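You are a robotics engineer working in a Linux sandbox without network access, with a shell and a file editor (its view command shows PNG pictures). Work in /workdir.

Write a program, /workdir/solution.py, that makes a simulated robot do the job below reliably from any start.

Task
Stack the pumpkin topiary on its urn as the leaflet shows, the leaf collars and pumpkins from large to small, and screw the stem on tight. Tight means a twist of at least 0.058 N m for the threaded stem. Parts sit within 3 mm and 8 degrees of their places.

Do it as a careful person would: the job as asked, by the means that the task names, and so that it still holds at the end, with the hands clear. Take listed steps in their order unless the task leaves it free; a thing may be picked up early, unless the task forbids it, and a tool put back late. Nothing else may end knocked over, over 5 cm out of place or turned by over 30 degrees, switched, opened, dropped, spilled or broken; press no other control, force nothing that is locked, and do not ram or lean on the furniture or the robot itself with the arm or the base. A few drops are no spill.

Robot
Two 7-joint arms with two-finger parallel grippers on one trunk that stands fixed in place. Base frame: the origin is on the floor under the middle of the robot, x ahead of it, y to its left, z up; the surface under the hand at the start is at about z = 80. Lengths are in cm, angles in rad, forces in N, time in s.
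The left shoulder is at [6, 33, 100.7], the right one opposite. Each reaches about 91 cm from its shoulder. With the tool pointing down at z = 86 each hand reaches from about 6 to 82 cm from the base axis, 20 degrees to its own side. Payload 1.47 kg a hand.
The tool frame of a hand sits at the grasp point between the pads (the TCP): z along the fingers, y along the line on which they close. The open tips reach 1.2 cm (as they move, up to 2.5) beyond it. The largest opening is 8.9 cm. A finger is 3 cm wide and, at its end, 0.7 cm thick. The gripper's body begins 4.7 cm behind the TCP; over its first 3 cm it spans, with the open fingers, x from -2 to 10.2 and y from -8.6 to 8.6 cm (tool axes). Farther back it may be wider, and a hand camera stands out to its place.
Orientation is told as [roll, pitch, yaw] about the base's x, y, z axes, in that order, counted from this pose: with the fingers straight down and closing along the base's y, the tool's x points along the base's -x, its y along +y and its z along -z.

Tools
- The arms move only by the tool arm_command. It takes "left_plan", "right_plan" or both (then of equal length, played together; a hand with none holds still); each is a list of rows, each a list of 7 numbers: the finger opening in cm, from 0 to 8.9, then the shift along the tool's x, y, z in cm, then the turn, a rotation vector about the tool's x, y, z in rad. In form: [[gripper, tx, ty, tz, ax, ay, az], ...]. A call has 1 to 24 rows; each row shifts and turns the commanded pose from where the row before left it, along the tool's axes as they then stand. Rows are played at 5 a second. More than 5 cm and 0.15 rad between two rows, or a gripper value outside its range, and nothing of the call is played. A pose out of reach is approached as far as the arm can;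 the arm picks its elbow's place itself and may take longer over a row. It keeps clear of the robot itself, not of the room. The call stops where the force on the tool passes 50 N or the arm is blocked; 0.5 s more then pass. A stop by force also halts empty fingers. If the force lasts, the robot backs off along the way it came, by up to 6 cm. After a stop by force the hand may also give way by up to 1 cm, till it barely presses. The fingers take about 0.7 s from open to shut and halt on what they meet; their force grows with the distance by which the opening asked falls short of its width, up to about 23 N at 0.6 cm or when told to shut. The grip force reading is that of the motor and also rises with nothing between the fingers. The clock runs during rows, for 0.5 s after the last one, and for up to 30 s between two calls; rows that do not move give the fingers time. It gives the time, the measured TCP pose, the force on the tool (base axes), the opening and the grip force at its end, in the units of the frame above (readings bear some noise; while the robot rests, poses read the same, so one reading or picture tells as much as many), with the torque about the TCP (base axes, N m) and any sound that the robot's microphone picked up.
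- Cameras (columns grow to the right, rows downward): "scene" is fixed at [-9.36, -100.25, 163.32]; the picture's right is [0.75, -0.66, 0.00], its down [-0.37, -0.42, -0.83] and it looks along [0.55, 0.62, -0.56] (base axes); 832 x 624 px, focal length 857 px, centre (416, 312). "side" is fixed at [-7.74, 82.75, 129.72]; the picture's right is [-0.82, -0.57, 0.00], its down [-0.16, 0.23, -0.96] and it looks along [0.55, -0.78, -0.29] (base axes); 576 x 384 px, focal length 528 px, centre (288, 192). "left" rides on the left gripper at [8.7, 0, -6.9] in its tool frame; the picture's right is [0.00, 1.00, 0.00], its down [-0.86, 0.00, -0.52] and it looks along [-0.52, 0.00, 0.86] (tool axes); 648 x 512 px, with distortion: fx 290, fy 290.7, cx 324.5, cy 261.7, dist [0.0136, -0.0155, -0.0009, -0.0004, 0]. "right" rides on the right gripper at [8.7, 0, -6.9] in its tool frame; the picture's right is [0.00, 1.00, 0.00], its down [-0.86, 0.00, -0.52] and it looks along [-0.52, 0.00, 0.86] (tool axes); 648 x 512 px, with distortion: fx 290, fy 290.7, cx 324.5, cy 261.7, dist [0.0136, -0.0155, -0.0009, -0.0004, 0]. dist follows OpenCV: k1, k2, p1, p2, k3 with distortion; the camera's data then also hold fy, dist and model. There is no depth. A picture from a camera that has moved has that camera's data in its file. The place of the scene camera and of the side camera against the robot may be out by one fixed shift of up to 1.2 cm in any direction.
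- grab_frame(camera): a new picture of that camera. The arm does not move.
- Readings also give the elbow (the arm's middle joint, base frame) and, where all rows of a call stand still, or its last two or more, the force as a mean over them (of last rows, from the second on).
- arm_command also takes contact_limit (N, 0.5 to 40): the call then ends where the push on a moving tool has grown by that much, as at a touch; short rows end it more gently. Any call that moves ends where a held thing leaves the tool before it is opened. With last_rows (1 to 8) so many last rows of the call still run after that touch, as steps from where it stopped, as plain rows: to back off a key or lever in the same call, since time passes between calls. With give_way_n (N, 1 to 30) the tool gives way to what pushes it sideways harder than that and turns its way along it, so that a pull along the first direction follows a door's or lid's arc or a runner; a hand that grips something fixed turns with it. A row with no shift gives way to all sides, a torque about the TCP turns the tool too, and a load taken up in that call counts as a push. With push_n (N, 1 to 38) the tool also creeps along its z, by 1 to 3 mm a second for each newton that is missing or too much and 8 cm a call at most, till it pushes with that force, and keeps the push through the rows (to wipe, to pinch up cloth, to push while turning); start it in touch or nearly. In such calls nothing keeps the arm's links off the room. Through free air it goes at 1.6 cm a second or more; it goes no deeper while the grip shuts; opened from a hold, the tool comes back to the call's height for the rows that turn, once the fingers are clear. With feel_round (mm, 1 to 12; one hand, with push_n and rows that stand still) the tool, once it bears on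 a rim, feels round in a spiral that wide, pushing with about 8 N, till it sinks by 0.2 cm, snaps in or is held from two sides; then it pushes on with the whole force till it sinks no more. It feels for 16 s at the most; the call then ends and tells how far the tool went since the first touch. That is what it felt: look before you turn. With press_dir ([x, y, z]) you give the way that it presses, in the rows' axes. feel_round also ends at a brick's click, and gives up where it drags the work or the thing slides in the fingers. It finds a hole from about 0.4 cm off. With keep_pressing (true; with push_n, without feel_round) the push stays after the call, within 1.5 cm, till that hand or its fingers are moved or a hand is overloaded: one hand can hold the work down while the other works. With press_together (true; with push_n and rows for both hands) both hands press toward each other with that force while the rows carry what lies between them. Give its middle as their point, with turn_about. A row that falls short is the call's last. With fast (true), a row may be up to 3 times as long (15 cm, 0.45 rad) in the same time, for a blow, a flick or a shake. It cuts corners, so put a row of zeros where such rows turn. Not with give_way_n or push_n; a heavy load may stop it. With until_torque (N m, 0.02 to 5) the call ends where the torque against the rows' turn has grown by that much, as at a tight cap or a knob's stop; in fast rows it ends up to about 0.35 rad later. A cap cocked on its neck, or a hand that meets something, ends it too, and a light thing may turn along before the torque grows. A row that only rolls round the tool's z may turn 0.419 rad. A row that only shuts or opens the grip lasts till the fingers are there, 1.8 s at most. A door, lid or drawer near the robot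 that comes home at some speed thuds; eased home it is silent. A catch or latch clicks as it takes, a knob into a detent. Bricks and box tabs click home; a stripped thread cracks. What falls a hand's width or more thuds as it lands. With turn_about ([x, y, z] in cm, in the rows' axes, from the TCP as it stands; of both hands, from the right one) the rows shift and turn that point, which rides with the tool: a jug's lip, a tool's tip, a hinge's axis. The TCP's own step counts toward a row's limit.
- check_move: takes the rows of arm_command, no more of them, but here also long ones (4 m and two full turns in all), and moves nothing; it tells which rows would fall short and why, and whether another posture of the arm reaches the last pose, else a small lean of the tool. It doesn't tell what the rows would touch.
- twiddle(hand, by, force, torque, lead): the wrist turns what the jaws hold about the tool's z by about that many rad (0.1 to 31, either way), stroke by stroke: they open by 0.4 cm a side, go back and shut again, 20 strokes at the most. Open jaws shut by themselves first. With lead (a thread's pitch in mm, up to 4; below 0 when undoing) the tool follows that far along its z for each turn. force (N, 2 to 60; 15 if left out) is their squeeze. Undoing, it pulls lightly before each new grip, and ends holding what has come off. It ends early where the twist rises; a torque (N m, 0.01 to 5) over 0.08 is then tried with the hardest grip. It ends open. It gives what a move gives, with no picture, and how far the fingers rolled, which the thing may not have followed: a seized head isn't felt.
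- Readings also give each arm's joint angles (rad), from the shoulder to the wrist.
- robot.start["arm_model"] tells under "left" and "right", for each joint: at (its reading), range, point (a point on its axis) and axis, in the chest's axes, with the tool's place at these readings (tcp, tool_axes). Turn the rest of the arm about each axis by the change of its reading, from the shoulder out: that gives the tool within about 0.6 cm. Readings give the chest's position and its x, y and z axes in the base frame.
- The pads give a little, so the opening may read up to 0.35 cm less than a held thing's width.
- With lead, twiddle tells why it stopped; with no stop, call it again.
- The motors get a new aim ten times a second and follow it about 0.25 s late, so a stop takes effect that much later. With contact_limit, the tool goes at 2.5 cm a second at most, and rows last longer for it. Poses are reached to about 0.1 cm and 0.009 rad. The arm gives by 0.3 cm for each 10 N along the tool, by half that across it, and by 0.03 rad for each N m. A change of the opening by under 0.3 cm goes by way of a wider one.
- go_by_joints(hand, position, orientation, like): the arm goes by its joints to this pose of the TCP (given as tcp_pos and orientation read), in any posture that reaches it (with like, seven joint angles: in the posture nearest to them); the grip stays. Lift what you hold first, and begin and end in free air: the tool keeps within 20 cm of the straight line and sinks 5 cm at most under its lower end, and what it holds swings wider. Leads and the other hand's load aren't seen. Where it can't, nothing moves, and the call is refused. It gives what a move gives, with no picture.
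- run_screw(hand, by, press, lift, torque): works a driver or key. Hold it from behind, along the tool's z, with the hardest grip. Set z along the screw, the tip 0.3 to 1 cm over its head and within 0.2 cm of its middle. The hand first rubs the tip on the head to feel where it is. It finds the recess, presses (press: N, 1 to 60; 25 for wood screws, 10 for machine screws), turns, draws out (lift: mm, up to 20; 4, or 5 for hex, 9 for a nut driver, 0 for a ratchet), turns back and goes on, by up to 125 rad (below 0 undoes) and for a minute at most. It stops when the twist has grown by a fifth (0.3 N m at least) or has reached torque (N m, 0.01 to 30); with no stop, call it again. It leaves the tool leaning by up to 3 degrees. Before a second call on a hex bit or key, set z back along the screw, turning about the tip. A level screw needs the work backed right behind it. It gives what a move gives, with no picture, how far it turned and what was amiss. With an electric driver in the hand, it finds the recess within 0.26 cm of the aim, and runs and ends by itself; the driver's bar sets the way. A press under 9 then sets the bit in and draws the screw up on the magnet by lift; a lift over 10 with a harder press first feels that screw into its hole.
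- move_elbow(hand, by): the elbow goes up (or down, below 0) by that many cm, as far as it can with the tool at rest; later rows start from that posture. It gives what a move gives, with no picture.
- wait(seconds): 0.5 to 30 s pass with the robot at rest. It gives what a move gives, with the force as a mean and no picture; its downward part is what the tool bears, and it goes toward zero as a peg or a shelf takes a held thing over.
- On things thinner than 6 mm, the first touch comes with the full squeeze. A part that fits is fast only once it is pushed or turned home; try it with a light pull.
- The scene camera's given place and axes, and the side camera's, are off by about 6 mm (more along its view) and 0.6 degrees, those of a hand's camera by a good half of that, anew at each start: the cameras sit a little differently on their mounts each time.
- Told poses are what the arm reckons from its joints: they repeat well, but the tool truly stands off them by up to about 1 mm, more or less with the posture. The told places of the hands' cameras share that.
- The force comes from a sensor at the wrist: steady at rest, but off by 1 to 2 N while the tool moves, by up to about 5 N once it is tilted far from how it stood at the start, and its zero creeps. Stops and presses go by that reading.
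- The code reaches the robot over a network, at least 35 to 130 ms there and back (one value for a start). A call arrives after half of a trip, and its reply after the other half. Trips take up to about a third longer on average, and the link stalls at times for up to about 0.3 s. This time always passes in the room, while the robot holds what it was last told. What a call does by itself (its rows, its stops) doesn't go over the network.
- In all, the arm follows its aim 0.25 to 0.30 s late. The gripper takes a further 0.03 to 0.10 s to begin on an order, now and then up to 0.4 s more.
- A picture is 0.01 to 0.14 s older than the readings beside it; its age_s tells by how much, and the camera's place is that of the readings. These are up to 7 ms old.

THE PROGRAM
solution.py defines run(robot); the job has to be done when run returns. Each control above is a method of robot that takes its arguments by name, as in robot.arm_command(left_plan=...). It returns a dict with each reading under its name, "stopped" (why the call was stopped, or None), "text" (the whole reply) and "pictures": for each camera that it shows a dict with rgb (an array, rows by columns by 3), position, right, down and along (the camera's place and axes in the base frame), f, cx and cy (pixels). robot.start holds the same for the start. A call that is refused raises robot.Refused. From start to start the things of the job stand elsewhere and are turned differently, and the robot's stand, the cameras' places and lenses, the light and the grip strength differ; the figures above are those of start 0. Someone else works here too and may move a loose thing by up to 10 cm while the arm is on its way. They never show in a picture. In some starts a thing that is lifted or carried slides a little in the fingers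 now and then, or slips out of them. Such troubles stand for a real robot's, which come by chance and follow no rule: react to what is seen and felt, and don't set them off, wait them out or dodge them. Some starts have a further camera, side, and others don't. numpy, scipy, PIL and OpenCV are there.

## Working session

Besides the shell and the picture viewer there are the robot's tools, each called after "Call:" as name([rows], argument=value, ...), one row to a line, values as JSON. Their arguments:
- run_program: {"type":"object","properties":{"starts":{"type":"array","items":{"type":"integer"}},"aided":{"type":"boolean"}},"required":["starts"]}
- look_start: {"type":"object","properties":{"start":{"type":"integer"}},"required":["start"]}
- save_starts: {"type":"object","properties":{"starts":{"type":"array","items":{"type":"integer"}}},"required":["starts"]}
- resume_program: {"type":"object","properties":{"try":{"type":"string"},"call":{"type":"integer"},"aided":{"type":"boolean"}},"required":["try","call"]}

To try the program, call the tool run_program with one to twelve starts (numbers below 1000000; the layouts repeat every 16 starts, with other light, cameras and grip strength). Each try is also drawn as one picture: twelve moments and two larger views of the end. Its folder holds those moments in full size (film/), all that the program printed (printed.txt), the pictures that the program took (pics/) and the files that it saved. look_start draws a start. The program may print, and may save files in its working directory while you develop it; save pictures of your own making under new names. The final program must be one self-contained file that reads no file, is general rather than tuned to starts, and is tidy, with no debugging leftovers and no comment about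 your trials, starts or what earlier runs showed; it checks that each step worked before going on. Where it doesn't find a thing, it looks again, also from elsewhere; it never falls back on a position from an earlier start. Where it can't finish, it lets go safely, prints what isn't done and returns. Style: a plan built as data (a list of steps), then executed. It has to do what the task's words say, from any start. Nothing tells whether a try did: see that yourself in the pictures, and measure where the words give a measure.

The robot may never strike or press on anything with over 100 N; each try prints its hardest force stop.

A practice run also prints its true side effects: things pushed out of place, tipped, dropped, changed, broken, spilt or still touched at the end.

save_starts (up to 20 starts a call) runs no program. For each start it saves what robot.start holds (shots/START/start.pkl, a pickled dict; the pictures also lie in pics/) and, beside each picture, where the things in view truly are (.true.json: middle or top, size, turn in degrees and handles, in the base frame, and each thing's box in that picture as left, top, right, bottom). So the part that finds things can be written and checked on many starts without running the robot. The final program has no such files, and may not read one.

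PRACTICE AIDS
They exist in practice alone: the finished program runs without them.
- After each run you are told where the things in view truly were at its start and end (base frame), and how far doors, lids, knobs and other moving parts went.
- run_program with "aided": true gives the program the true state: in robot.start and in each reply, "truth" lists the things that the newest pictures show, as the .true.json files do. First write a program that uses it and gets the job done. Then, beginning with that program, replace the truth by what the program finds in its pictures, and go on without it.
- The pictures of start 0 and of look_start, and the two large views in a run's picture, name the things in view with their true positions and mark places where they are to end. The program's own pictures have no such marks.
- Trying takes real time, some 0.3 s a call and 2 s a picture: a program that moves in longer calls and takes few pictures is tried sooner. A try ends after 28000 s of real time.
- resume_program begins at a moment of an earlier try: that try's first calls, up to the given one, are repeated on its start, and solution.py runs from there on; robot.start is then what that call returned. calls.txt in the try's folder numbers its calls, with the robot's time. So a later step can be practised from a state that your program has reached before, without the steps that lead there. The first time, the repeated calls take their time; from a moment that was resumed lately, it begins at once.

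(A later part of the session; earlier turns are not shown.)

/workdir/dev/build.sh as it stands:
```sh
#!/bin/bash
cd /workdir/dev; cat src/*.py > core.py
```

```bash
cd /workdir && wc -l dev/src/*.py dev/hook.py && cat dev/mk.sh
```

```text
  112 dev/src/10_geom.py
   31 dev/src/15_parts.py
  121 dev/src/20_arm.py
   79 dev/src/30_space.py
   88 dev/src/35_view.py
  223 dev/src/40_hand.py
   51 dev/src/50_calib.py
   58 dev/src/55_colour.py
  101 dev/src/60_survey.py
  188 dev/src/70_fit.py
  121 dev/src/75_grip.py
  279 dev/src/80_job.py
   67 dev/hook.py
 1519 total
#!/bin/bash
cd /workdir; dev/build.sh; if [ "$1" = final ]; then cp dev/core.py solution.py; else cat dev/core.py dev/hook.py > solution.py; fi; python3 -c "import solution"
```

```bash
cd /workdir && cat dev/src/10_geom.py dev/src/15_parts.py dev/src/20_arm.py dev/src/30_space.py
```

```text
"""Stacks the pumpkin topiary on its urn and screws the stem on. Lengths are in cm, angles in rad."""
import math
from dataclasses import dataclass, field, replace
from functools import cached_property

import cv2
import numpy as np
from scipy import ndimage
from scipy.optimize import least_squares
from scipy.spatial.transform import Rotation

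HANDS = ("left", "right")
UP = np.array([0.0, 0.0, 1.0])
TABLE_Z = 80.0
BOARD_Z = 80.9
WIDE_OPEN = 8.9


class Trouble(Exception):
    """A step did not work out."""


# ---------------------------------------------------------------- geometry

def unit(v):
    v = np.asarray(v, float)
    return v / np.maximum(np.linalg.norm(v, axis=-1, keepdims=True), 1e-12)


def norm(v):
    return np.linalg.norm(v, axis=-1)


def turn(vector):
    return Rotation.from_rotvec(np.array(vector, float)).as_matrix()


def turn_vector(matrix):
    return Rotation.from_matrix(matrix).as_rotvec()


def angle_between(a, b):
    return math.acos(float(np.clip(unit(a) @ unit(b), -1, 1)))


def heading(yaw):
    return np.array([math.cos(yaw), math.sin(yaw), 0.0])


def frame_along(axis):
    """The frame that the shortest turn from upright to this axis gives."""
    side = np.cross(UP, axis)
    if norm(side) < 1e-9:
        return np.eye(3) if axis[2] > 0 else np.diag([1.0, -1.0, -1.0])
    return turn(unit(side) * angle_between(UP, axis))


def circle(radius, z=0.0, count=24):
    """Points on a level circle and the outward directions there."""
    angles = np.arange(count) * 2 * np.pi / count
    outward = np.stack([np.cos(angles), np.sin(angles), 0 * angles], -1)
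    return radius * outward + z * UP, outward


def lattice(reach, step, rises):
    steps = np.arange(-reach, reach + 1e-6, step)
    return np.stack(np.meshgrid(steps, steps, rises), -1).reshape(-1, 3)


def grid_points(xs, ys, z):
    return np.stack(np.broadcast_arrays(xs[:, None], ys[None], z), -1)


FINGERS_DOWN = np.diag([-1.0, 1.0, -1.0])


def tool_axes(yaw, lean):
    """Fingers down, then leaning to point along the heading yaw; the camera is then on the low side."""
    return turn([0, 0, yaw]) @ turn([0, -lean, 0]) @ FINGERS_DOWN


@dataclass
class Pose:
    p: np.ndarray
    R: np.ndarray

    def __matmul__(self, other):
        return Pose(self.p + self.R @ other.p, self.R @ other.R)

    def inverse(self):
        return Pose(-self.R.T @ self.p, self.R.T)

    def apply(self, points):
        return np.asarray(points, float) @ self.R.T + self.p

    def shifted(self, by):
        return Pose(self.p + by, self.R)

    def backed(self, by):
        return self.shifted(-by * self.R[:, 2])

    def towards(self, other, share):
        return Pose(self.p + share * (other.p - self.p), self.R @ turn(share * turn_vector(self.R.T @ other.R)))

    def steps_to(self, other, shift, angle):
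        return max(1, math.ceil(max(norm(other.p - self.p) / shift, norm(turn_vector(self.R.T @ other.R)) / angle)))

    @property
    def axis(self):
        return self.R[:, 2]


# ---------------------------------------------------------------- the things of the job

@dataclass(frozen=True)
class Part:
    name: str
    kind: str
    colour: str
    radius: float
    height: float
    grip_width: float


URN = Part("urn", "urn", "moss", 4.9, 6.2, 0.0)
LARGE_COLLAR = Part("large leaf collar", "collar", "brown", 4.85, 1.6, 2.6)
LARGE_PUMPKIN = Part("large pumpkin", "pumpkin", "green", 2.95, 4.4, 5.8)
MIDDLE_COLLAR = Part("middle leaf collar", "collar", "orange", 3.9, 1.6, 2.6)
MIDDLE_PUMPKIN = Part("middle pumpkin", "pumpkin", "white", 2.5, 3.8, 4.9)
SMALL_COLLAR = Part("small leaf collar", "collar", "red", 3.25, 1.6, 2.6)
SMALL_PUMPKIN = Part("small pumpkin", "pumpkin", "teal", 2.05, 3.2, 4.05)
STEM = Part("stem", "stem", "bark", 1.05, 3.4, 1.6)
STACK = (LARGE_COLLAR, LARGE_PUMPKIN, MIDDLE_COLLAR, MIDDLE_PUMPKIN, SMALL_COLLAR, SMALL_PUMPKIN, STEM)

MOSS_Z = 86.0
MOSS_RADIUS = 4.35
ROD_TOP_Z = 103.1
ROD_RADIUS = 0.3
HUB_RADIUS = 1.35
LEAF_DEPTH = 1.33
HOLE_RADIUS = 0.39


# ---------------------------------------------------------------- the robot's body

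CAMERA_AT = np.array([8.7, 0.0, -6.9])
FINGER_HALF_WIDTH = 1.5


def tip_reach(gap):
    """How far the finger tips stand beyond the TCP; the linkage swings them forward as they close."""
    return -3.0 + math.sqrt(5.5 ** 2 - (gap / 2 - 0.9) ** 2)


def gripper_balls(gap):
    """Balls (x, y, z, radius) in the tool frame that cover the gripper: first the fingers, then the rest."""
    tip, half = tip_reach(gap), gap / 2
    fingers = [(x, s * (half + 0.35), tip - back, 0.4)
               for s in (-1, 1) for x in (-1.1, 0, 1.1) for back in (0.4, 1.3, 2.2, 3.1)]
    rest = []
    for s in (-1, 1):
        rest += [(0, s * (half + 1.2), tip - 3.9, 1.5), (0, s * (half + 2.1), tip - 5.8, 1.3),
                 (0, s * (half + 3.0), tip - 7.6, 1.3)]
    rest += [(x, y, -5.9, 1.3) for x in (-1.0, 1.0) for y in (-4, -2, 0, 2, 4)]
    rest += [(0, y, z, r) for y in (-2.6, 0, 2.6) for z, r in ((-7.8, 2.8), (-10.5, 3.2), (-13.2, 3.6))]
    rest += [(-4.7, y, z, 1.15) for y in (-0.8, 0.8) for z in (-9.1, -10.9)]
    rest += [(9.5, 0, -8.0, 1.9), (7.3, 0, -9.8, 0.9), (5.5, 0, -11.0, 0.9)]
    rest += [(0, 0, -16.8, 5.3), (0, 0, -21, 4.5), (0, 0, -25, 4.5)]
    return np.array(fingers), np.array(rest, float)


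class Arm:
    """Kinematics of one arm, for many postures at once."""

    def __init__(self, model, chest):
        self.rest = np.array(model["at"])
        self.limits = np.array(model["range"])
        self.points = chest.apply(model["point"])
        self.axes = unit(model["axis"]) @ chest.R.T
        self.tool = chest @ Pose(np.array(model["tcp"]), Rotation.from_matrix(np.array(model["tool_axes"]).T).as_matrix())
        self.skews = np.array([np.cross(np.eye(3), a) for a in self.axes])
        shoulder, elbow, wrist = self.points[0], self.points[3], self.points[4]
        bend = wrist + self.axes[4] * ((elbow - wrist) @ self.axes[4])
        balls = [(2, shoulder + share * (elbow - shoulder), 7.0) for share in (0, 0.35, 0.7, 1)]
        balls += [(3, (elbow + bend) / 2 + 0.1 * (wrist - bend), 6.5)]
        balls += [(4, bend + share * (wrist - bend), 6.0) for share in (0.25, 0.43, 0.61, 0.8)]
        balls += [(4, wrist + side * self.axes[5], 5.5) for side in (-3.5, 3.5)]
        balls += [(5, (wrist + self.points[6]) / 2, 4.5)]
        self.ball_link = [b[0] for b in balls]
        self.ball_at = np.array([b[1] for b in balls])
        self.ball_radius = np.array([b[2] for b in balls])

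    def links(self, q):
        """Turn and shift of each link, shaped (n, 7, 3, 3) and (n, 7, 3)."""
        d = np.atleast_2d(q) - self.rest
        turns = (np.eye(3) + np.sin(d)[..., None, None] * self.skews
                 + (1 - np.cos(d))[..., None, None] * (self.skews @ self.skews))
        shifts = self.points - np.einsum("njab,jb->nja", turns, self.points)
        for j in range(1, 7):
            shifts[:, j] = shifts[:, j - 1] + np.einsum("nab,nb->na", turns[:, j - 1], shifts[:, j])
            turns[:, j] = turns[:, j - 1] @ turns[:, j]
        return turns, shifts

    def tool_of(self, turns, shifts):
        return turns[:, 6] @ self.tool.p + shifts[:, 6], turns[:, 6] @ self.tool.R

    def pose(self, q):
        p, R = self.tool_of(*self.links(q))
        return Pose(p[0], R[0])

    def balls(self, q, carried):
        """Middles (n, m, 3) and radii (m) of the arm's balls and of those carried in the tool frame."""
        turns, shifts = self.links(q)
        own = np.einsum("nmab,mb->nma", turns[:, self.ball_link], self.ball_at) + shifts[:, self.ball_link]
        p, R = self.tool_of(turns, shifts)
        at_tool = np.einsum("nab,mb->nma", R, carried[:, :3]) + p[:, None]
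        return np.concatenate([own, at_tool], 1), np.concatenate([self.ball_radius, carried[:, 3]])

    def solve(self, q, p, R, rounds, damping=1e-3):
        """Moves postures to the tool poses by least joint motion, as the robot does. Gives them, the miss and the ease."""
        q = np.array(q, float)
        for i in range(rounds + 1):
            turns, shifts = self.links(q)
            now_p, now_R = self.tool_of(turns, shifts)
            axes = np.einsum("njab,jb->nja", turns, self.axes)
            points = np.einsum("njab,jb->nja", turns, self.points) + shifts
            jacobian = np.concatenate([np.cross(axes, now_p[:, None] - points) / 30, axes], 2)
            error = np.concatenate([(p - now_p) / 30, turn_vector(R @ now_R.transpose(0, 2, 1))], 1)
            square = jacobian.transpose(0, 2, 1) @ jacobian
            if i == rounds:
                return q, norm(error), np.sqrt(np.abs(np.linalg.eigvalsh(square)[:, 0]))
            step = (jacobian @ np.linalg.solve(square + damping * np.eye(6), error[..., None]))[..., 0]
            q += step * np.minimum(1, 0.5 / np.maximum(np.abs(step).max(1, keepdims=True), 1e-9))

    def slack(self, q):
        return np.minimum(q - self.limits[:, 0], self.limits[:, 1] - q).min(-1)

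    def postures(self, p, R):
        """Elbow-up postures, with the elbow swung to several sides, for each tool pose. Gives them and their pose's index."""
        swings = np.array([-1.3, -0.85, -0.4, 0.0, 0.4, 0.85, 1.3])
        index = np.repeat(np.arange(len(p)), len(swings))
        p, R, swing = p[index], R[index], np.tile(swings, len(p))
        wrist = p - 22 * R[:, :, 2] - self.points[0]
        now = self.points[4] - self.points[0]
        q = np.tile(self.rest, (len(p), 1))
        ahead = np.sign(np.cross(self.axes[1], UP) @ now)
        aim = np.arctan2(wrist[:, 1], wrist[:, 0])
        first = np.cross(self.axes[1], UP) * ahead
        q[:, 0] += (aim - math.atan2(first[1], first[0])) * self.axes[0][2]
        q[:, 1] = np.clip((norm(wrist) - 38) / 28, 0.15, 1.2) * ahead
        q[:, 0] -= 0.7 * swing * self.axes[0][2] * self.axes[2][2] / abs(self.axes[2][2])
        q[:, 2] = swing
        q[:, 3] = np.clip(2.7 - (norm(wrist) - 25) / 22, 0.7, 2.6)
        q[:, 4], q[:, 5] = 0.0, 0.9
        _, now_R = self.tool_of(*self.links(q))
        last_axis = np.sign(self.axes[6] @ self.tool.axis)
        local = now_R.transpose(0, 2, 1) @ R
        q[:, 6] += last_axis * np.arctan2(local[:, 1, 0] - local[:, 0, 1], local[:, 0, 0] + local[:, 1, 1])
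        q, miss, _ = self.solve(q, p, R, 14)
        q[:, ::2] = (q[:, ::2] + np.pi) % (2 * np.pi) - np.pi
        good = (miss < 2e-3) & (self.slack(q) > 0.08)
        return q[good], index[good]


# ---------------------------------------------------------------- what is in the way

GRID_LOW = np.array([26.0, -78.0, TABLE_Z])
GRID_SHAPE = (70, 130, 50)
MAP_STEP = 0.25
MAP_XS, MAP_YS = (GRID_LOW[k] + np.arange(0, GRID_SHAPE[k], MAP_STEP) for k in (0, 1))


def drum_distance(points, pose, radius, half_height):
    local = (points - pose.p) @ pose.R
    out = np.stack([np.hypot(local[..., 0], local[..., 1]) - radius, np.abs(local[..., 2]) - half_height], -1)
    return norm(np.maximum(out, 0)) + np.minimum(out.max(-1), 0)


def drums_of(part, pose):
    """Drums (pose, radius, half height) that cover a thing. The urn's pose is at the moss, the others' at their middles."""
    if part.kind == "urn":
        rod = (ROD_TOP_Z - MOSS_Z) / 2
        return [(pose.backed(4), 4.1, 2), (pose.backed(0.9), part.radius, 1.2), (pose.backed(-rod), ROD_RADIUS, rod)]
    if part.kind == "collar":
        return [(pose.backed(0.55), part.radius, 0.25), (pose, HUB_RADIUS, part.height / 2)]
    return [(pose, part.radius, part.height / 2)]


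def balls_of(part, pose):
    """Balls (x, y, z, radius) that cover a carried part."""
    if part.kind == "collar":
        middles, radii = np.vstack([circle(part.radius - 0.4, -0.4, 12)[0], np.zeros(3)]), [0.4] * 12 + [0.8]
    elif part.kind == "stem":
        middles, radii = np.outer([-0.8, 0, 0.8], UP), [0.9] * 3
    else:
        middles, radii = circle(part.radius - part.height / 2, 0, 6)[0], [part.height / 2] * 6
    return np.column_stack([pose.apply(middles), radii])


class Space:
    """The table, the boards and the surroundings as maps, and the things of the job by their last known poses."""

    def __init__(self):
        self.poses = {}
        self.set_room(np.full((len(MAP_XS), len(MAP_YS)), BOARD_Z), np.zeros(GRID_SHAPE[:2], bool),
                      np.full(GRID_SHAPE[:2], ROD_TOP_Z))

    def set_room(self, floor, bare, heights):
        self.floor, self.bare = floor, bare
        solid = GRID_LOW[2] + np.arange(GRID_SHAPE[2]) < heights[..., None] - 1e-6
        self.distance = ndimage.distance_transform_edt(~solid).astype(np.float32) - 0.5

    def floor_at(self, points):
        cell = np.clip(np.rint((points[..., :2] - GRID_LOW[:2]) / MAP_STEP).astype(int), 0, np.array(self.floor.shape) - 1)
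        return self.floor[cell[..., 0], cell[..., 1]]

    def gaps(self, middles, radii, ignore=(), floor=True):
        """Free distance around each ball."""
        cells = np.moveaxis(middles - GRID_LOW, -1, 0)
        gap = ndimage.map_coordinates(self.distance, cells, order=1, mode="nearest")
        if floor:
            gap = np.minimum(gap, middles[..., 2] - np.where(np.greater(radii, 1), BOARD_Z - 0.3, self.floor_at(middles)))
        for part, pose in self.poses.items():
            if part not in ignore:
                for drum in drums_of(part, pose):
                    gap = np.minimum(gap, drum_distance(middles, *drum))
        return gap - radii

    def free_spots(self, part, near, count=4):
        """Roomy places on bare, level ground where the part could stand, as its poses there."""
        cells = grid_points(MAP_XS[::4], MAP_YS[::4], self.floor[::4, ::4] + part.height / 2)
        level = np.maximum(*(ndimage.distance_transform_edt(self.bare & (self.floor[::4, ::4] == z)) for z in (TABLE_Z, BOARD_Z)))
        room = self.gaps(cells, part.radius, floor=False)
        cost = 0.08 * norm(cells - near) + 12 / np.clip(room, 1, 12) + 4 / np.clip(level - part.radius, 0.5, 5)
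        cost[(level < part.radius + 1.5) | (room < 3) | (cells[..., 0] < 38) | (cells[..., 0] > 70)] = np.inf
        spots = []
        while len(spots) < count and np.isfinite(cost.min()):
            place = cells[np.unravel_index(cost.argmin(), cost.shape)]
            spots.append(Pose(place, np.eye(3)))
            cost[norm(cells - place) < 9] = np.inf
        return spots
```

```bash
cd /workdir && cat dev/src/35_view.py dev/src/40_hand.py dev/src/50_calib.py dev/src/55_colour.py
```

```text
# ---------------------------------------------------------------- cameras

MOUNT = Pose(np.array([8.66, 0.0, -6.9]), np.array([[0, 1, 0], [-0.856, 0, -0.517], [-0.517, 0, 0.856]]).T)
MOUNT.R = Rotation.from_matrix(MOUNT.R).as_matrix()
PALM_EDGE = (2.4, 0.0, -4.5)


class View:
    """A picture with the pose of its camera (x right, y down, z along)."""

    def __init__(self, picture, mount=None, board_tone=None, gap=WIDE_OPEN):
        self.picture, self.board_tone, self.gap, self.summed = picture, board_tone, gap, {}
        axes = np.array([picture["right"], picture["down"], picture["along"]], float).T
        self.camera = Pose(np.array(picture["position"], float), Rotation.from_matrix(axes).as_matrix())
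        self.tool = None
        if mount is not None:
            self.tool = self.camera @ MOUNT.inverse()
            self.camera = self.tool @ mount
        self.focal = np.array([picture["f"], picture.get("fy", picture["f"])])
        self.middle = np.array([picture["cx"], picture["cy"]]) - 0.5
        self.lens = np.array(picture.get("dist", np.zeros(5)), float)
        self.rgb = np.asarray(picture["rgb"], np.float32)

    def project(self, points, camera=None):
        camera = camera or self.camera
        local = (np.asarray(points, float) - camera.p) @ camera.R
        ahead = np.maximum(local[..., 2], 0.3)
        x, y = np.clip(local[..., 0] / ahead, -1.3, 1.3), np.clip(local[..., 1] / ahead, -1.3, 1.3)
        k1, k2, p1, p2, k3 = self.lens
        r2 = x * x + y * y
        bulge = 1 + r2 * (k1 + r2 * (k2 + r2 * k3))
        bent = np.stack([x * bulge + 2 * p1 * x * y + p2 * (r2 + 2 * x * x),
                         y * bulge + p1 * (r2 + 2 * y * y) + 2 * p2 * x * y], -1)
        return np.where(local[..., 2:] > 0.3, bent * self.focal + self.middle, -1e3)

    def rays(self, pixels):
        bent = (np.asarray(pixels, float) - self.middle) / self.focal
        flat = cv2.undistortPoints(bent.reshape(-1, 1, 2), np.eye(3), self.lens).reshape(bent.shape)
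        return unit(np.concatenate([flat, np.ones(flat.shape[:-1] + (1,))], -1)) @ self.camera.R.T

    def inside(self, pixels, margin=1):
        size = np.array(self.rgb.shape[1::-1])
        return ((pixels >= margin) & (pixels <= size - 1 - margin)).all(-1)

    @cached_property
    def unblocked(self):
        """The pixels that the camera's own gripper leaves free."""
        free = np.ones(self.rgb.shape[:2], np.uint8)
        if self.tool is not None:
            balls = np.vstack(gripper_balls(self.gap))
            balls = balls[(balls[:, 2] > -6.5) & (balls[:, 0] < 4)]
            middles = self.tool.apply(balls[:, :3])
            depths = np.maximum((middles - self.camera.p) @ self.camera.axis, 4)
            for (x, y), radius in zip(self.project(middles), (balls[:, 3] + 0.25) * self.focal[0] / depths):
                cv2.circle(free, (int(x), int(y)), int(radius), 0, -1)
            free[int(self.project(self.tool.apply(PALM_EDGE))[1]):] = 0
        return free

    def sees(self, points):
        pixels = self.project(points)
        return self.inside(pixels, 2) & (sample(self.unblocked, pixels) > 0)

    @cached_property
    def tones(self):
        return tones_of(self.rgb, 0.9) - self.board_tone

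    @cached_property
    def shares(self):
        return colour_shares(self.tones)

    def share(self, *colours):
        if colours not in self.summed:
            self.summed[colours] = sum(self.shares[colour].astype(np.float32) for colour in colours) / 255
        return self.summed[colours]


def sample(image, pixels):
    """The image's values at pixels of any array shape, by linear interpolation."""
    flat = np.asarray(pixels, np.float32).reshape(-1, 2)
    padded = np.concatenate([flat, np.zeros((512 - len(flat) % 512, 2), np.float32)]).reshape(-1, 512, 2)
    values = cv2.remap(image, padded, None, cv2.INTER_LINEAR, borderMode=cv2.BORDER_REPLICATE)
    return values.reshape(-1, *image.shape[2:])[:len(flat)].reshape(np.shape(pixels)[:-1] + image.shape[2:])


def tool_for_camera(position, axes):
    return Pose(position - axes @ MOUNT.p, axes)


# ---------------------------------------------------------------- moving

@dataclass
class Route:
    """Tool poses to pass in straight moves, and the posture to begin them in."""
    hand: "Hand"
    cost: float
    posture: np.ndarray
    poses: list
    choice: int


def cheapest(options):
    return min((option for option in options if option), key=lambda option: option.cost, default=None)


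class Hand:
    """One arm with its gripper: its readings, its moves and what it holds."""

    def __init__(self, rig, name):
        self.rig, self.name, self.side = rig, name, 1 if name == "left" else -1
        start = rig.robot.start
        self.arm = Arm(start["arm_model"][name], Pose(np.array(start["chest position"]), np.array(start["chest axes"]).T))
        self.asked_gap = WIDE_OPEN
        self.part, self.held = None, None
        self.mount, self.board_tone = None, None

    def reading(self, what):
        return np.array(self.rig.readings[f"{self.name}_{what}"], float)

    @property
    def pose(self):
        return Pose(self.reading("tcp_pos"), Rotation.from_euler("xyz", self.reading("orientation")).as_matrix() @ FINGERS_DOWN)

    @property
    def q(self):
        return self.reading("joint angles")

    @property
    def gap(self):
        return float(self.reading("finger_gap"))

    @property
    def other(self):
        return self.rig.hands[HANDS[1 - HANDS.index(self.name)]]

    def carried(self):
        load = [balls_of(self.part, self.held)] if self.part else []
        return np.vstack([*gripper_balls(self.gap), *load])

    def look(self):
        picture = self.rig.robot.grab_frame(camera=self.name)["pictures"][self.name]
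        return View(picture, self.mount or MOUNT, self.board_tone, self.gap)

    def clearance(self, q, carried=None, ignore=(), partner=True):
        """The least free distance at each posture, counting the other arm as it stands."""
        middles, radii = self.arm.balls(q, self.carried() if carried is None else carried)
        gap = self.rig.space.gaps(middles, radii, ignore).min(1)
        if partner:
            theirs, their_radii = self.other.arm.balls(self.other.q, self.other.carried())
            big, their_big = radii > 1.25, their_radii > 1.25
            apart = norm(middles[:, big, None] - theirs[0, their_big]) - radii[big, None] - their_radii[their_big]
            gap = np.minimum(gap, apart.min((1, 2)) - 1.5)
        return gap

    def way_is_free(self, a, b, margin):
        count = int(np.abs(b - a).max() / 0.025) + 2
        return self.clearance(np.linspace(a, b, count)).min() >= margin

    def find_way(self, goal):
        """Postures that lead to the goal through free air."""
        start = self.q
        ends = self.clearance(np.array([start, goal])).min()
        random = np.random.default_rng(0)
        for margin in (min(3.0, ends - 0.3), min(1.0, ends - 0.3)):
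            if self.way_is_free(start, goal, margin):
                return [goal]
            raised = [self.raised(q, margin) for q in (start, goal)]
            if self.way_is_free(*raised, margin):
                return self.shortened([start, *raised, goal], margin)
            low, high = self.arm.limits.T
            for spread in (0.25, 0.5, 0.8):
                vias = np.clip(sum(raised) / 2 + random.normal(0, spread, (60, 7)), low + 0.1, high - 0.1)
                vias = vias[self.clearance(vias) > margin]
                for via in sorted(vias, key=lambda v: norm(v - raised[0]) + norm(v - raised[1]))[:20]:
                    if self.way_is_free(raised[0], via, margin) and self.way_is_free(via, raised[1], margin):
                        return self.shortened([start, raised[0], via, raised[1], goal], margin)
        return None

    def raised(self, q, margin):
        """The posture with the tool drawn up and back as far as the way is free."""
        pose, best = self.arm.pose(q), q
        inward = unit((self.arm.points[0] - pose.p) * [1, 1, 0])
        for drift in (0.3, 0.0, 0.8):
            now, rise = q, 0
            while pose.p[2] + rise < 114:
                rise += 3
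                step, miss, _ = self.arm.solve(now[None], pose.p + rise * (UP + drift * inward), pose.R, 4)
                if miss[0] > 0.02 or self.arm.slack(step[0]) < 0.03 or not self.way_is_free(q, step[0], margin):
                    break
                now = step[0]
            if self.arm.pose(now).p[2] > self.arm.pose(best).p[2] + 0.1:
                best = now
        return best

    def shortened(self, way, margin):
        short, i = [], 0
        while i < len(way) - 1:
            i = next((j for j in range(len(way) - 1, i + 1, -1) if self.way_is_free(way[i], way[j], margin)), i + 1)
            short.append(way[i])
        return short

    def travel(self, goal):
        """Goes by the joints to a posture."""
        way = self.find_way(goal)
        if way is None:
            raise Trouble(f"no free way for the {self.name} arm")
        for target in way:
            start = self.q
            legs = math.ceil(np.abs(target - start).max() / 1.0 - 0.005)
            for q in np.linspace(start, target, legs + 1)[1:]:
                pose = self.arm.pose(q)
                angles = Rotation.from_matrix(pose.R @ FINGERS_DOWN).as_euler("xyz")
                reply = self.rig.call("go_by_joints", hand=self.name, position=pose.p.tolist(), like=q.tolist(),
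                                      orientation=angles.tolist())
                if reply["stopped"]:
                    raise Trouble(f"the {self.name} arm was stopped: {reply['stopped']}")

    def rows_to(self, target, shift):
        start = self.pose
        count = start.steps_to(target, shift, 0.14)
        poses = [start.towards(target, i / count) for i in range(count + 1)]
        steps = [a.inverse() @ b for a, b in zip(poses, poses[1:])]
        return [[self.asked_gap, *step.p.tolist(), *turn_vector(step.R).tolist()] for step in steps]

    def play(self, rows, **options):
        for first in range(0, len(rows), 24):
            reply = self.rig.call("arm_command", **{f"{self.name}_plan": rows[first:first + 24]}, **options)
            if reply["stopped"]:
                break
        return reply["stopped"]

    def move(self, target, shift=3.5, **options):
        """Goes in a straight line. Gives the reason if it was stopped."""
        return self.play(self.rows_to(target, shift), **options)

    def go(self, target, **options):
        """Goes in a straight line through free air."""
        stopped = self.move(target, **options)
        if stopped:
            raise Trouble(f"the {self.name} arm was stopped: {stopped}")

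    def grip(self, gap):
        self.asked_gap = float(np.clip(gap, 0, WIDE_OPEN))
        if abs(self.asked_gap - self.gap) > 0.15:
            self.play([[self.asked_gap, 0, 0, 0, 0, 0, 0]])

    def follow(self, q, legs, gap, ignore=()):
        """Tries straight moves in thought. Each leg is (positions, axes), one per posture.
        Gives the last postures and the least clearance, joint slack and ease on the way."""
        p, R = self.arm.tool_of(*self.arm.links(q))
        carried = gripper_balls(gap)[1]
        clear, slack, ease = self.clearance(q, carried, ignore), self.arm.slack(q), np.ones(len(q))
        for to_p, to_R in legs:
            spin = turn_vector(R.transpose(0, 2, 1) @ to_R)
            count = max(1, math.ceil(max(norm(to_p - p).max() / 2.5, norm(spin).max() / 0.15)))
            for share in np.arange(1, count + 1) / count:
                q, miss, easy = self.arm.solve(q, p + share * (to_p - p), R @ turn(share * spin), 2)
                clear = np.minimum(clear, self.clearance(q, carried, ignore))
                slack = np.minimum(slack, self.arm.slack(q))
                ease = np.minimum(ease, np.where(miss < 0.004, easy, 0))
            p, R = to_p, to_R
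        return q, clear, slack, ease

    def best_way(self, ways, gap, costs=0.0, ignore=(), least=0.5):
        """Of several ways, each a list of tool poses, gives the best one as a Route, or None."""
        if not ways:
            return None
        p = np.array([[pose.p for pose in way] for way in ways])
        R = np.array([[pose.R for pose in way] for way in ways])
        q, index = self.arm.postures(p[:, 0], R[:, 0])
        near, miss, _ = self.arm.solve(np.tile(self.q, (len(ways), 1)), p[:, 0], R[:, 0], 14)
        q, index = np.vstack([q, near[miss < 2e-3]]), np.concatenate([index, np.flatnonzero(miss < 2e-3)])
        if len(q) == 0:
            return None
        legs = [(p[index, k], R[index, k]) for k in range(1, p.shape[1])]
        _, clear, slack, ease = self.follow(q, legs or [(p[index, 0], R[index, 0])], gap, ignore)
        cost = (np.zeros(len(ways)) + costs)[index]
        cost += 2 / np.clip(clear, 0.2, 4) + 0.15 / np.clip(slack, 0.05, 0.5) + 0.06 / np.clip(ease, 0.01, 0.2)
        cost += 0.06 * np.abs(q - self.q).sum(1) + 0.2 * np.abs(q[:, 2]) + 1.5 * np.maximum(np.abs(q[:, 1]) - 1.3, 0)
        cost[(clear < least) | (slack < 0.1) | (ease < 0.06)] = np.inf
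        best = int(np.argmin(cost))
        return Route(self, float(cost[best]), q[best], ways[index[best]], int(index[best])) if np.isfinite(cost[best]) else None

    def enter(self, route):
        """Goes to the beginning of a route."""
        if route is None:
            raise Trouble(f"the {self.name} arm can't get there")
        self.travel(route.posture)

    def park(self):
        places = [[Pose(np.array([x, self.side * y, z]), tool_axes(self.side * yaw, 0))]
                  for x, y, z in ((30, 44, 114), (26, 52, 116)) for yaw in (-0.9, -0.45, 0.45, 0.9)]
        if min(norm(way[0].p - self.pose.p) for way in places) > 3:
            self.enter(self.best_way(places, self.gap))


class Rig:
    """The robot with its newest readings."""

    def __init__(self, robot):
        self.robot, self.readings = robot, robot.start
        self.space = Space()
        self.hands = {name: Hand(self, name) for name in HANDS}

    def call(self, control, **arguments):
        try:
            self.readings = getattr(self.robot, control)(**arguments)
        except self.robot.Refused as refusal:
            raise Trouble(f"{control} was refused: {refusal}") from refusal
        return self.readings


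# ---------------------------------------------------------------- the hands' cameras on their mounts

# Straight outline edges of the wide open finger at +y, in the tool frame; the free side is to their right in the picture.
FINGER_EDGES = np.array([
    [[1.521, 4.60, 1.092], [1.521, 4.95, 1.092]], [[1.524, 5.198, 0.80], [1.524, 5.198, -0.35]],
    [[0.800, 5.834, -0.90], [0.805, 5.840, -2.35]], [[-0.90, 4.48, 1.187], [0.90, 4.48, 1.187]],
    [[-1.526, 4.475, -2.20], [-1.524, 4.48, 0.70]], [[-1.53, 4.85, -2.755], [-1.53, 4.65, -2.755]]])


def peak_places(scores, offsets):
    """For each row of scores, the offset of its peak, refined by a parabola, and the peak's height."""
    k = np.clip(scores.argmax(1), 1, scores.shape[1] - 2)
    a, b, c = (scores[np.arange(len(k)), k + d] for d in (-1, 0, 1))
    return offsets[k] + (offsets[1] - offsets[0]) * np.clip(0.5 * (a - c) / np.minimum(a - 2 * b + c, -1e-9), -1, 1), b


def nudged(pose, step):
    return pose @ Pose(np.array(step[:3]), turn(step[3:6]))


def find_mount(views):
    """Where a hand's camera sits in the tool frame, from the outline of the open fingers. None if that isn't seen."""
    view, grey = views[0], np.mean([v.rgb.mean(2) for v in views], 0)
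    edges = np.concatenate([FINGER_EDGES, FINGER_EDGES[:, ::-1] * [1, -1, 1]])
    share = np.linspace(0, 1, 8)[:, None]
    points = (edges[:, None, 0] * (1 - share) + edges[:, None, 1] * share).reshape(-1, 3)
    ahead = points + 0.01 * np.repeat(unit(edges[:, 1] - edges[:, 0]), 8, 0)
    outward = unit(view.project(ahead, MOUNT) - view.project(points, MOUNT))[:, ::-1] * [1, -1]

    steps = np.arange(-1.44, 1.45, 0.12)
    shifts = np.stack(np.meshgrid(steps, steps, steps), -1).reshape(-1, 1, 3)
    blurred, pixels = cv2.GaussianBlur(np.log(grey + 10), (0, 0), 2), view.project(points - shifts, MOUNT)
    contrast = sample(blurred, pixels + 3 * outward) - sample(blurred, pixels - 3 * outward)
    mount = MOUNT.shifted(shifts[contrast.mean(1).argmax(), 0])

    smooth = cv2.GaussianBlur(grey, (0, 0), 0.8)
    for reach in (6, 3, 2, 2):
        offsets, pixels = np.arange(-reach - 1, reach + 1.01, 0.25), view.project(points, mount)
        profile = sample(smooth, pixels[:, None] + offsets[:, None] * outward[:, None])
        found, strength = peak_places(profile[:, 8:] - profile[:, :-8], offsets[4:-4])
        seen, targets = view.inside(pixels, 4) & (strength > 4), pixels + found[:, None] * outward

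        def misses(step):
            pose = nudged(mount, step)
            off = ((view.project(points, pose) - targets) * outward).sum(1)
            return np.concatenate([(off + step[6]) * seen, [step[6]], 15 * turn_vector(MOUNT.R.T @ pose.R)])
        fit = least_squares(misses, np.zeros(7), loss="soft_l1", f_scale=0.25)
        mount = nudged(mount, fit.x)
    return mount if (seen & (np.abs(fit.fun[:len(seen)]) < 0.6)).mean() > 0.8 else None


# ---------------------------------------------------------------- colours

# Mean and spread of (log brightness, log red/green, log green/blue), counted from the tone of the boards.
PALETTE = (
    ("wood", (-0.8, 0.19, 0.035), (0.35, 0.02, 0.035)),
    ("wood", (-0.8, 0.153, -0.028), (0.35, 0.018, 0.026)),
    ("wood", (-0.65, 0.11, -0.082), (0.3, 0.02, 0.025)),
    ("wood", (-0.35, 0.055, -0.14), (0.2, 0.03, 0.028)),
    ("board", (-0.25, 0.0, 0.0), (0.35, 0.018, 0.024)),
    ("felt", (-0.15, 0.28, -0.19), (0.35, 0.03, 0.025)),
    ("felt", (0.1, -0.1, -0.08), (0.35, 0.016, 0.018)),
    ("felt", (-0.5, 0.185, 0.27), (0.35, 0.025, 0.035)),
    ("paper", (0.0, -0.11, -0.24), (0.35, 0.025, 0.03)),
    ("crate", (-1.5, 0.01, -0.17), (0.4, 0.04, 0.04)),
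    ("crate", (-1.45, 0.07, -0.11), (0.25, 0.03, 0.035)),
    ("moss", (-0.7, -0.14, 0.09), (0.35, 0.022, 0.035)),
    ("green", (-0.45, -0.32, -0.16), (0.4, 0.04, 0.035)),
    ("white", (-0.05, -0.065, -0.105), (0.35, 0.02, 0.028)),
    ("teal", (-0.7, -0.8, -0.31), (0.4, 0.16, 0.045)),
    ("brown", (-0.65, 0.125, 0.055), (0.4, 0.018, 0.026)),
    ("orange", (-1.0, 0.52, 0.37), (0.45, 0.09, 0.11)),
    ("red", (-1.0, 0.65, -0.1), (0.45, 0.18, 0.06)),
    ("twine", (-0.55, 0.082, 0.11), (0.38, 0.018, 0.028)),
    ("bark", (-1.2, 0.01, -0.08), (0.33, 0.028, 0.036)),
)
GROUND = ("wood", "board", "felt")
LOOK_ALIKE = {"white": ("white", "felt"), "bark": ("bark", "crate")}
BOARD_OVER_WOOD = (-0.16, 0.02)


def tones_of(rgb, blur):
    logs = np.log(cv2.GaussianBlur(rgb, (0, 0), blur) + 4)
    return np.stack([logs.mean(-1), logs[..., 0] - logs[..., 1], logs[..., 1] - logs[..., 2]], -1)


def colour_shares(tones):
    """For each colour of the palette, how likely it is that these tones show it."""
    odds, channels = {}, cv2.split(tones)
    for name, mean, spread in PALETTE:
        apart = 1 + sum(((channel - m) / s) ** 2 for channel, m, s in zip(channels, mean, spread)) / 6
        odds[name] = odds.get(name, 0) + 1 / (math.prod(spread) * np.square(np.square(apart)))
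    total = sum(odds.values()) + 6
    return {name: (255 * value / total).astype(np.uint8) for name, value in odds.items()}


def find_board_tone(views):
    """The tone of the boards in one camera's pictures: the tan cluster that is brighter than the table."""
    places = grid_points(np.arange(42, 78, 0.5), np.arange(-58, 28, 0.5), BOARD_Z)
    tones = np.vstack([sample(tones_of(view.rgb, 1.5), view.project(places))[view.sees(places)] for view in views])
    table = np.median(tones[tones[:, 1] > np.median(tones[:, 1])], 0)
    tones = tones[tones[:, 0] > table[0] + 0.1]
    tone = table[1:] + BOARD_OVER_WOOD
    for reach in (0.07, 0.05, 0.04, 0.03, 0.03):
        near = tones[norm(tones[:, 1:] - tone) < reach]
        if len(near) < 300:
            return None
        tone = np.median(near[:, 1:], 0)
    return np.array([np.percentile(near[:, 0], 75), *tone], np.float32)
```

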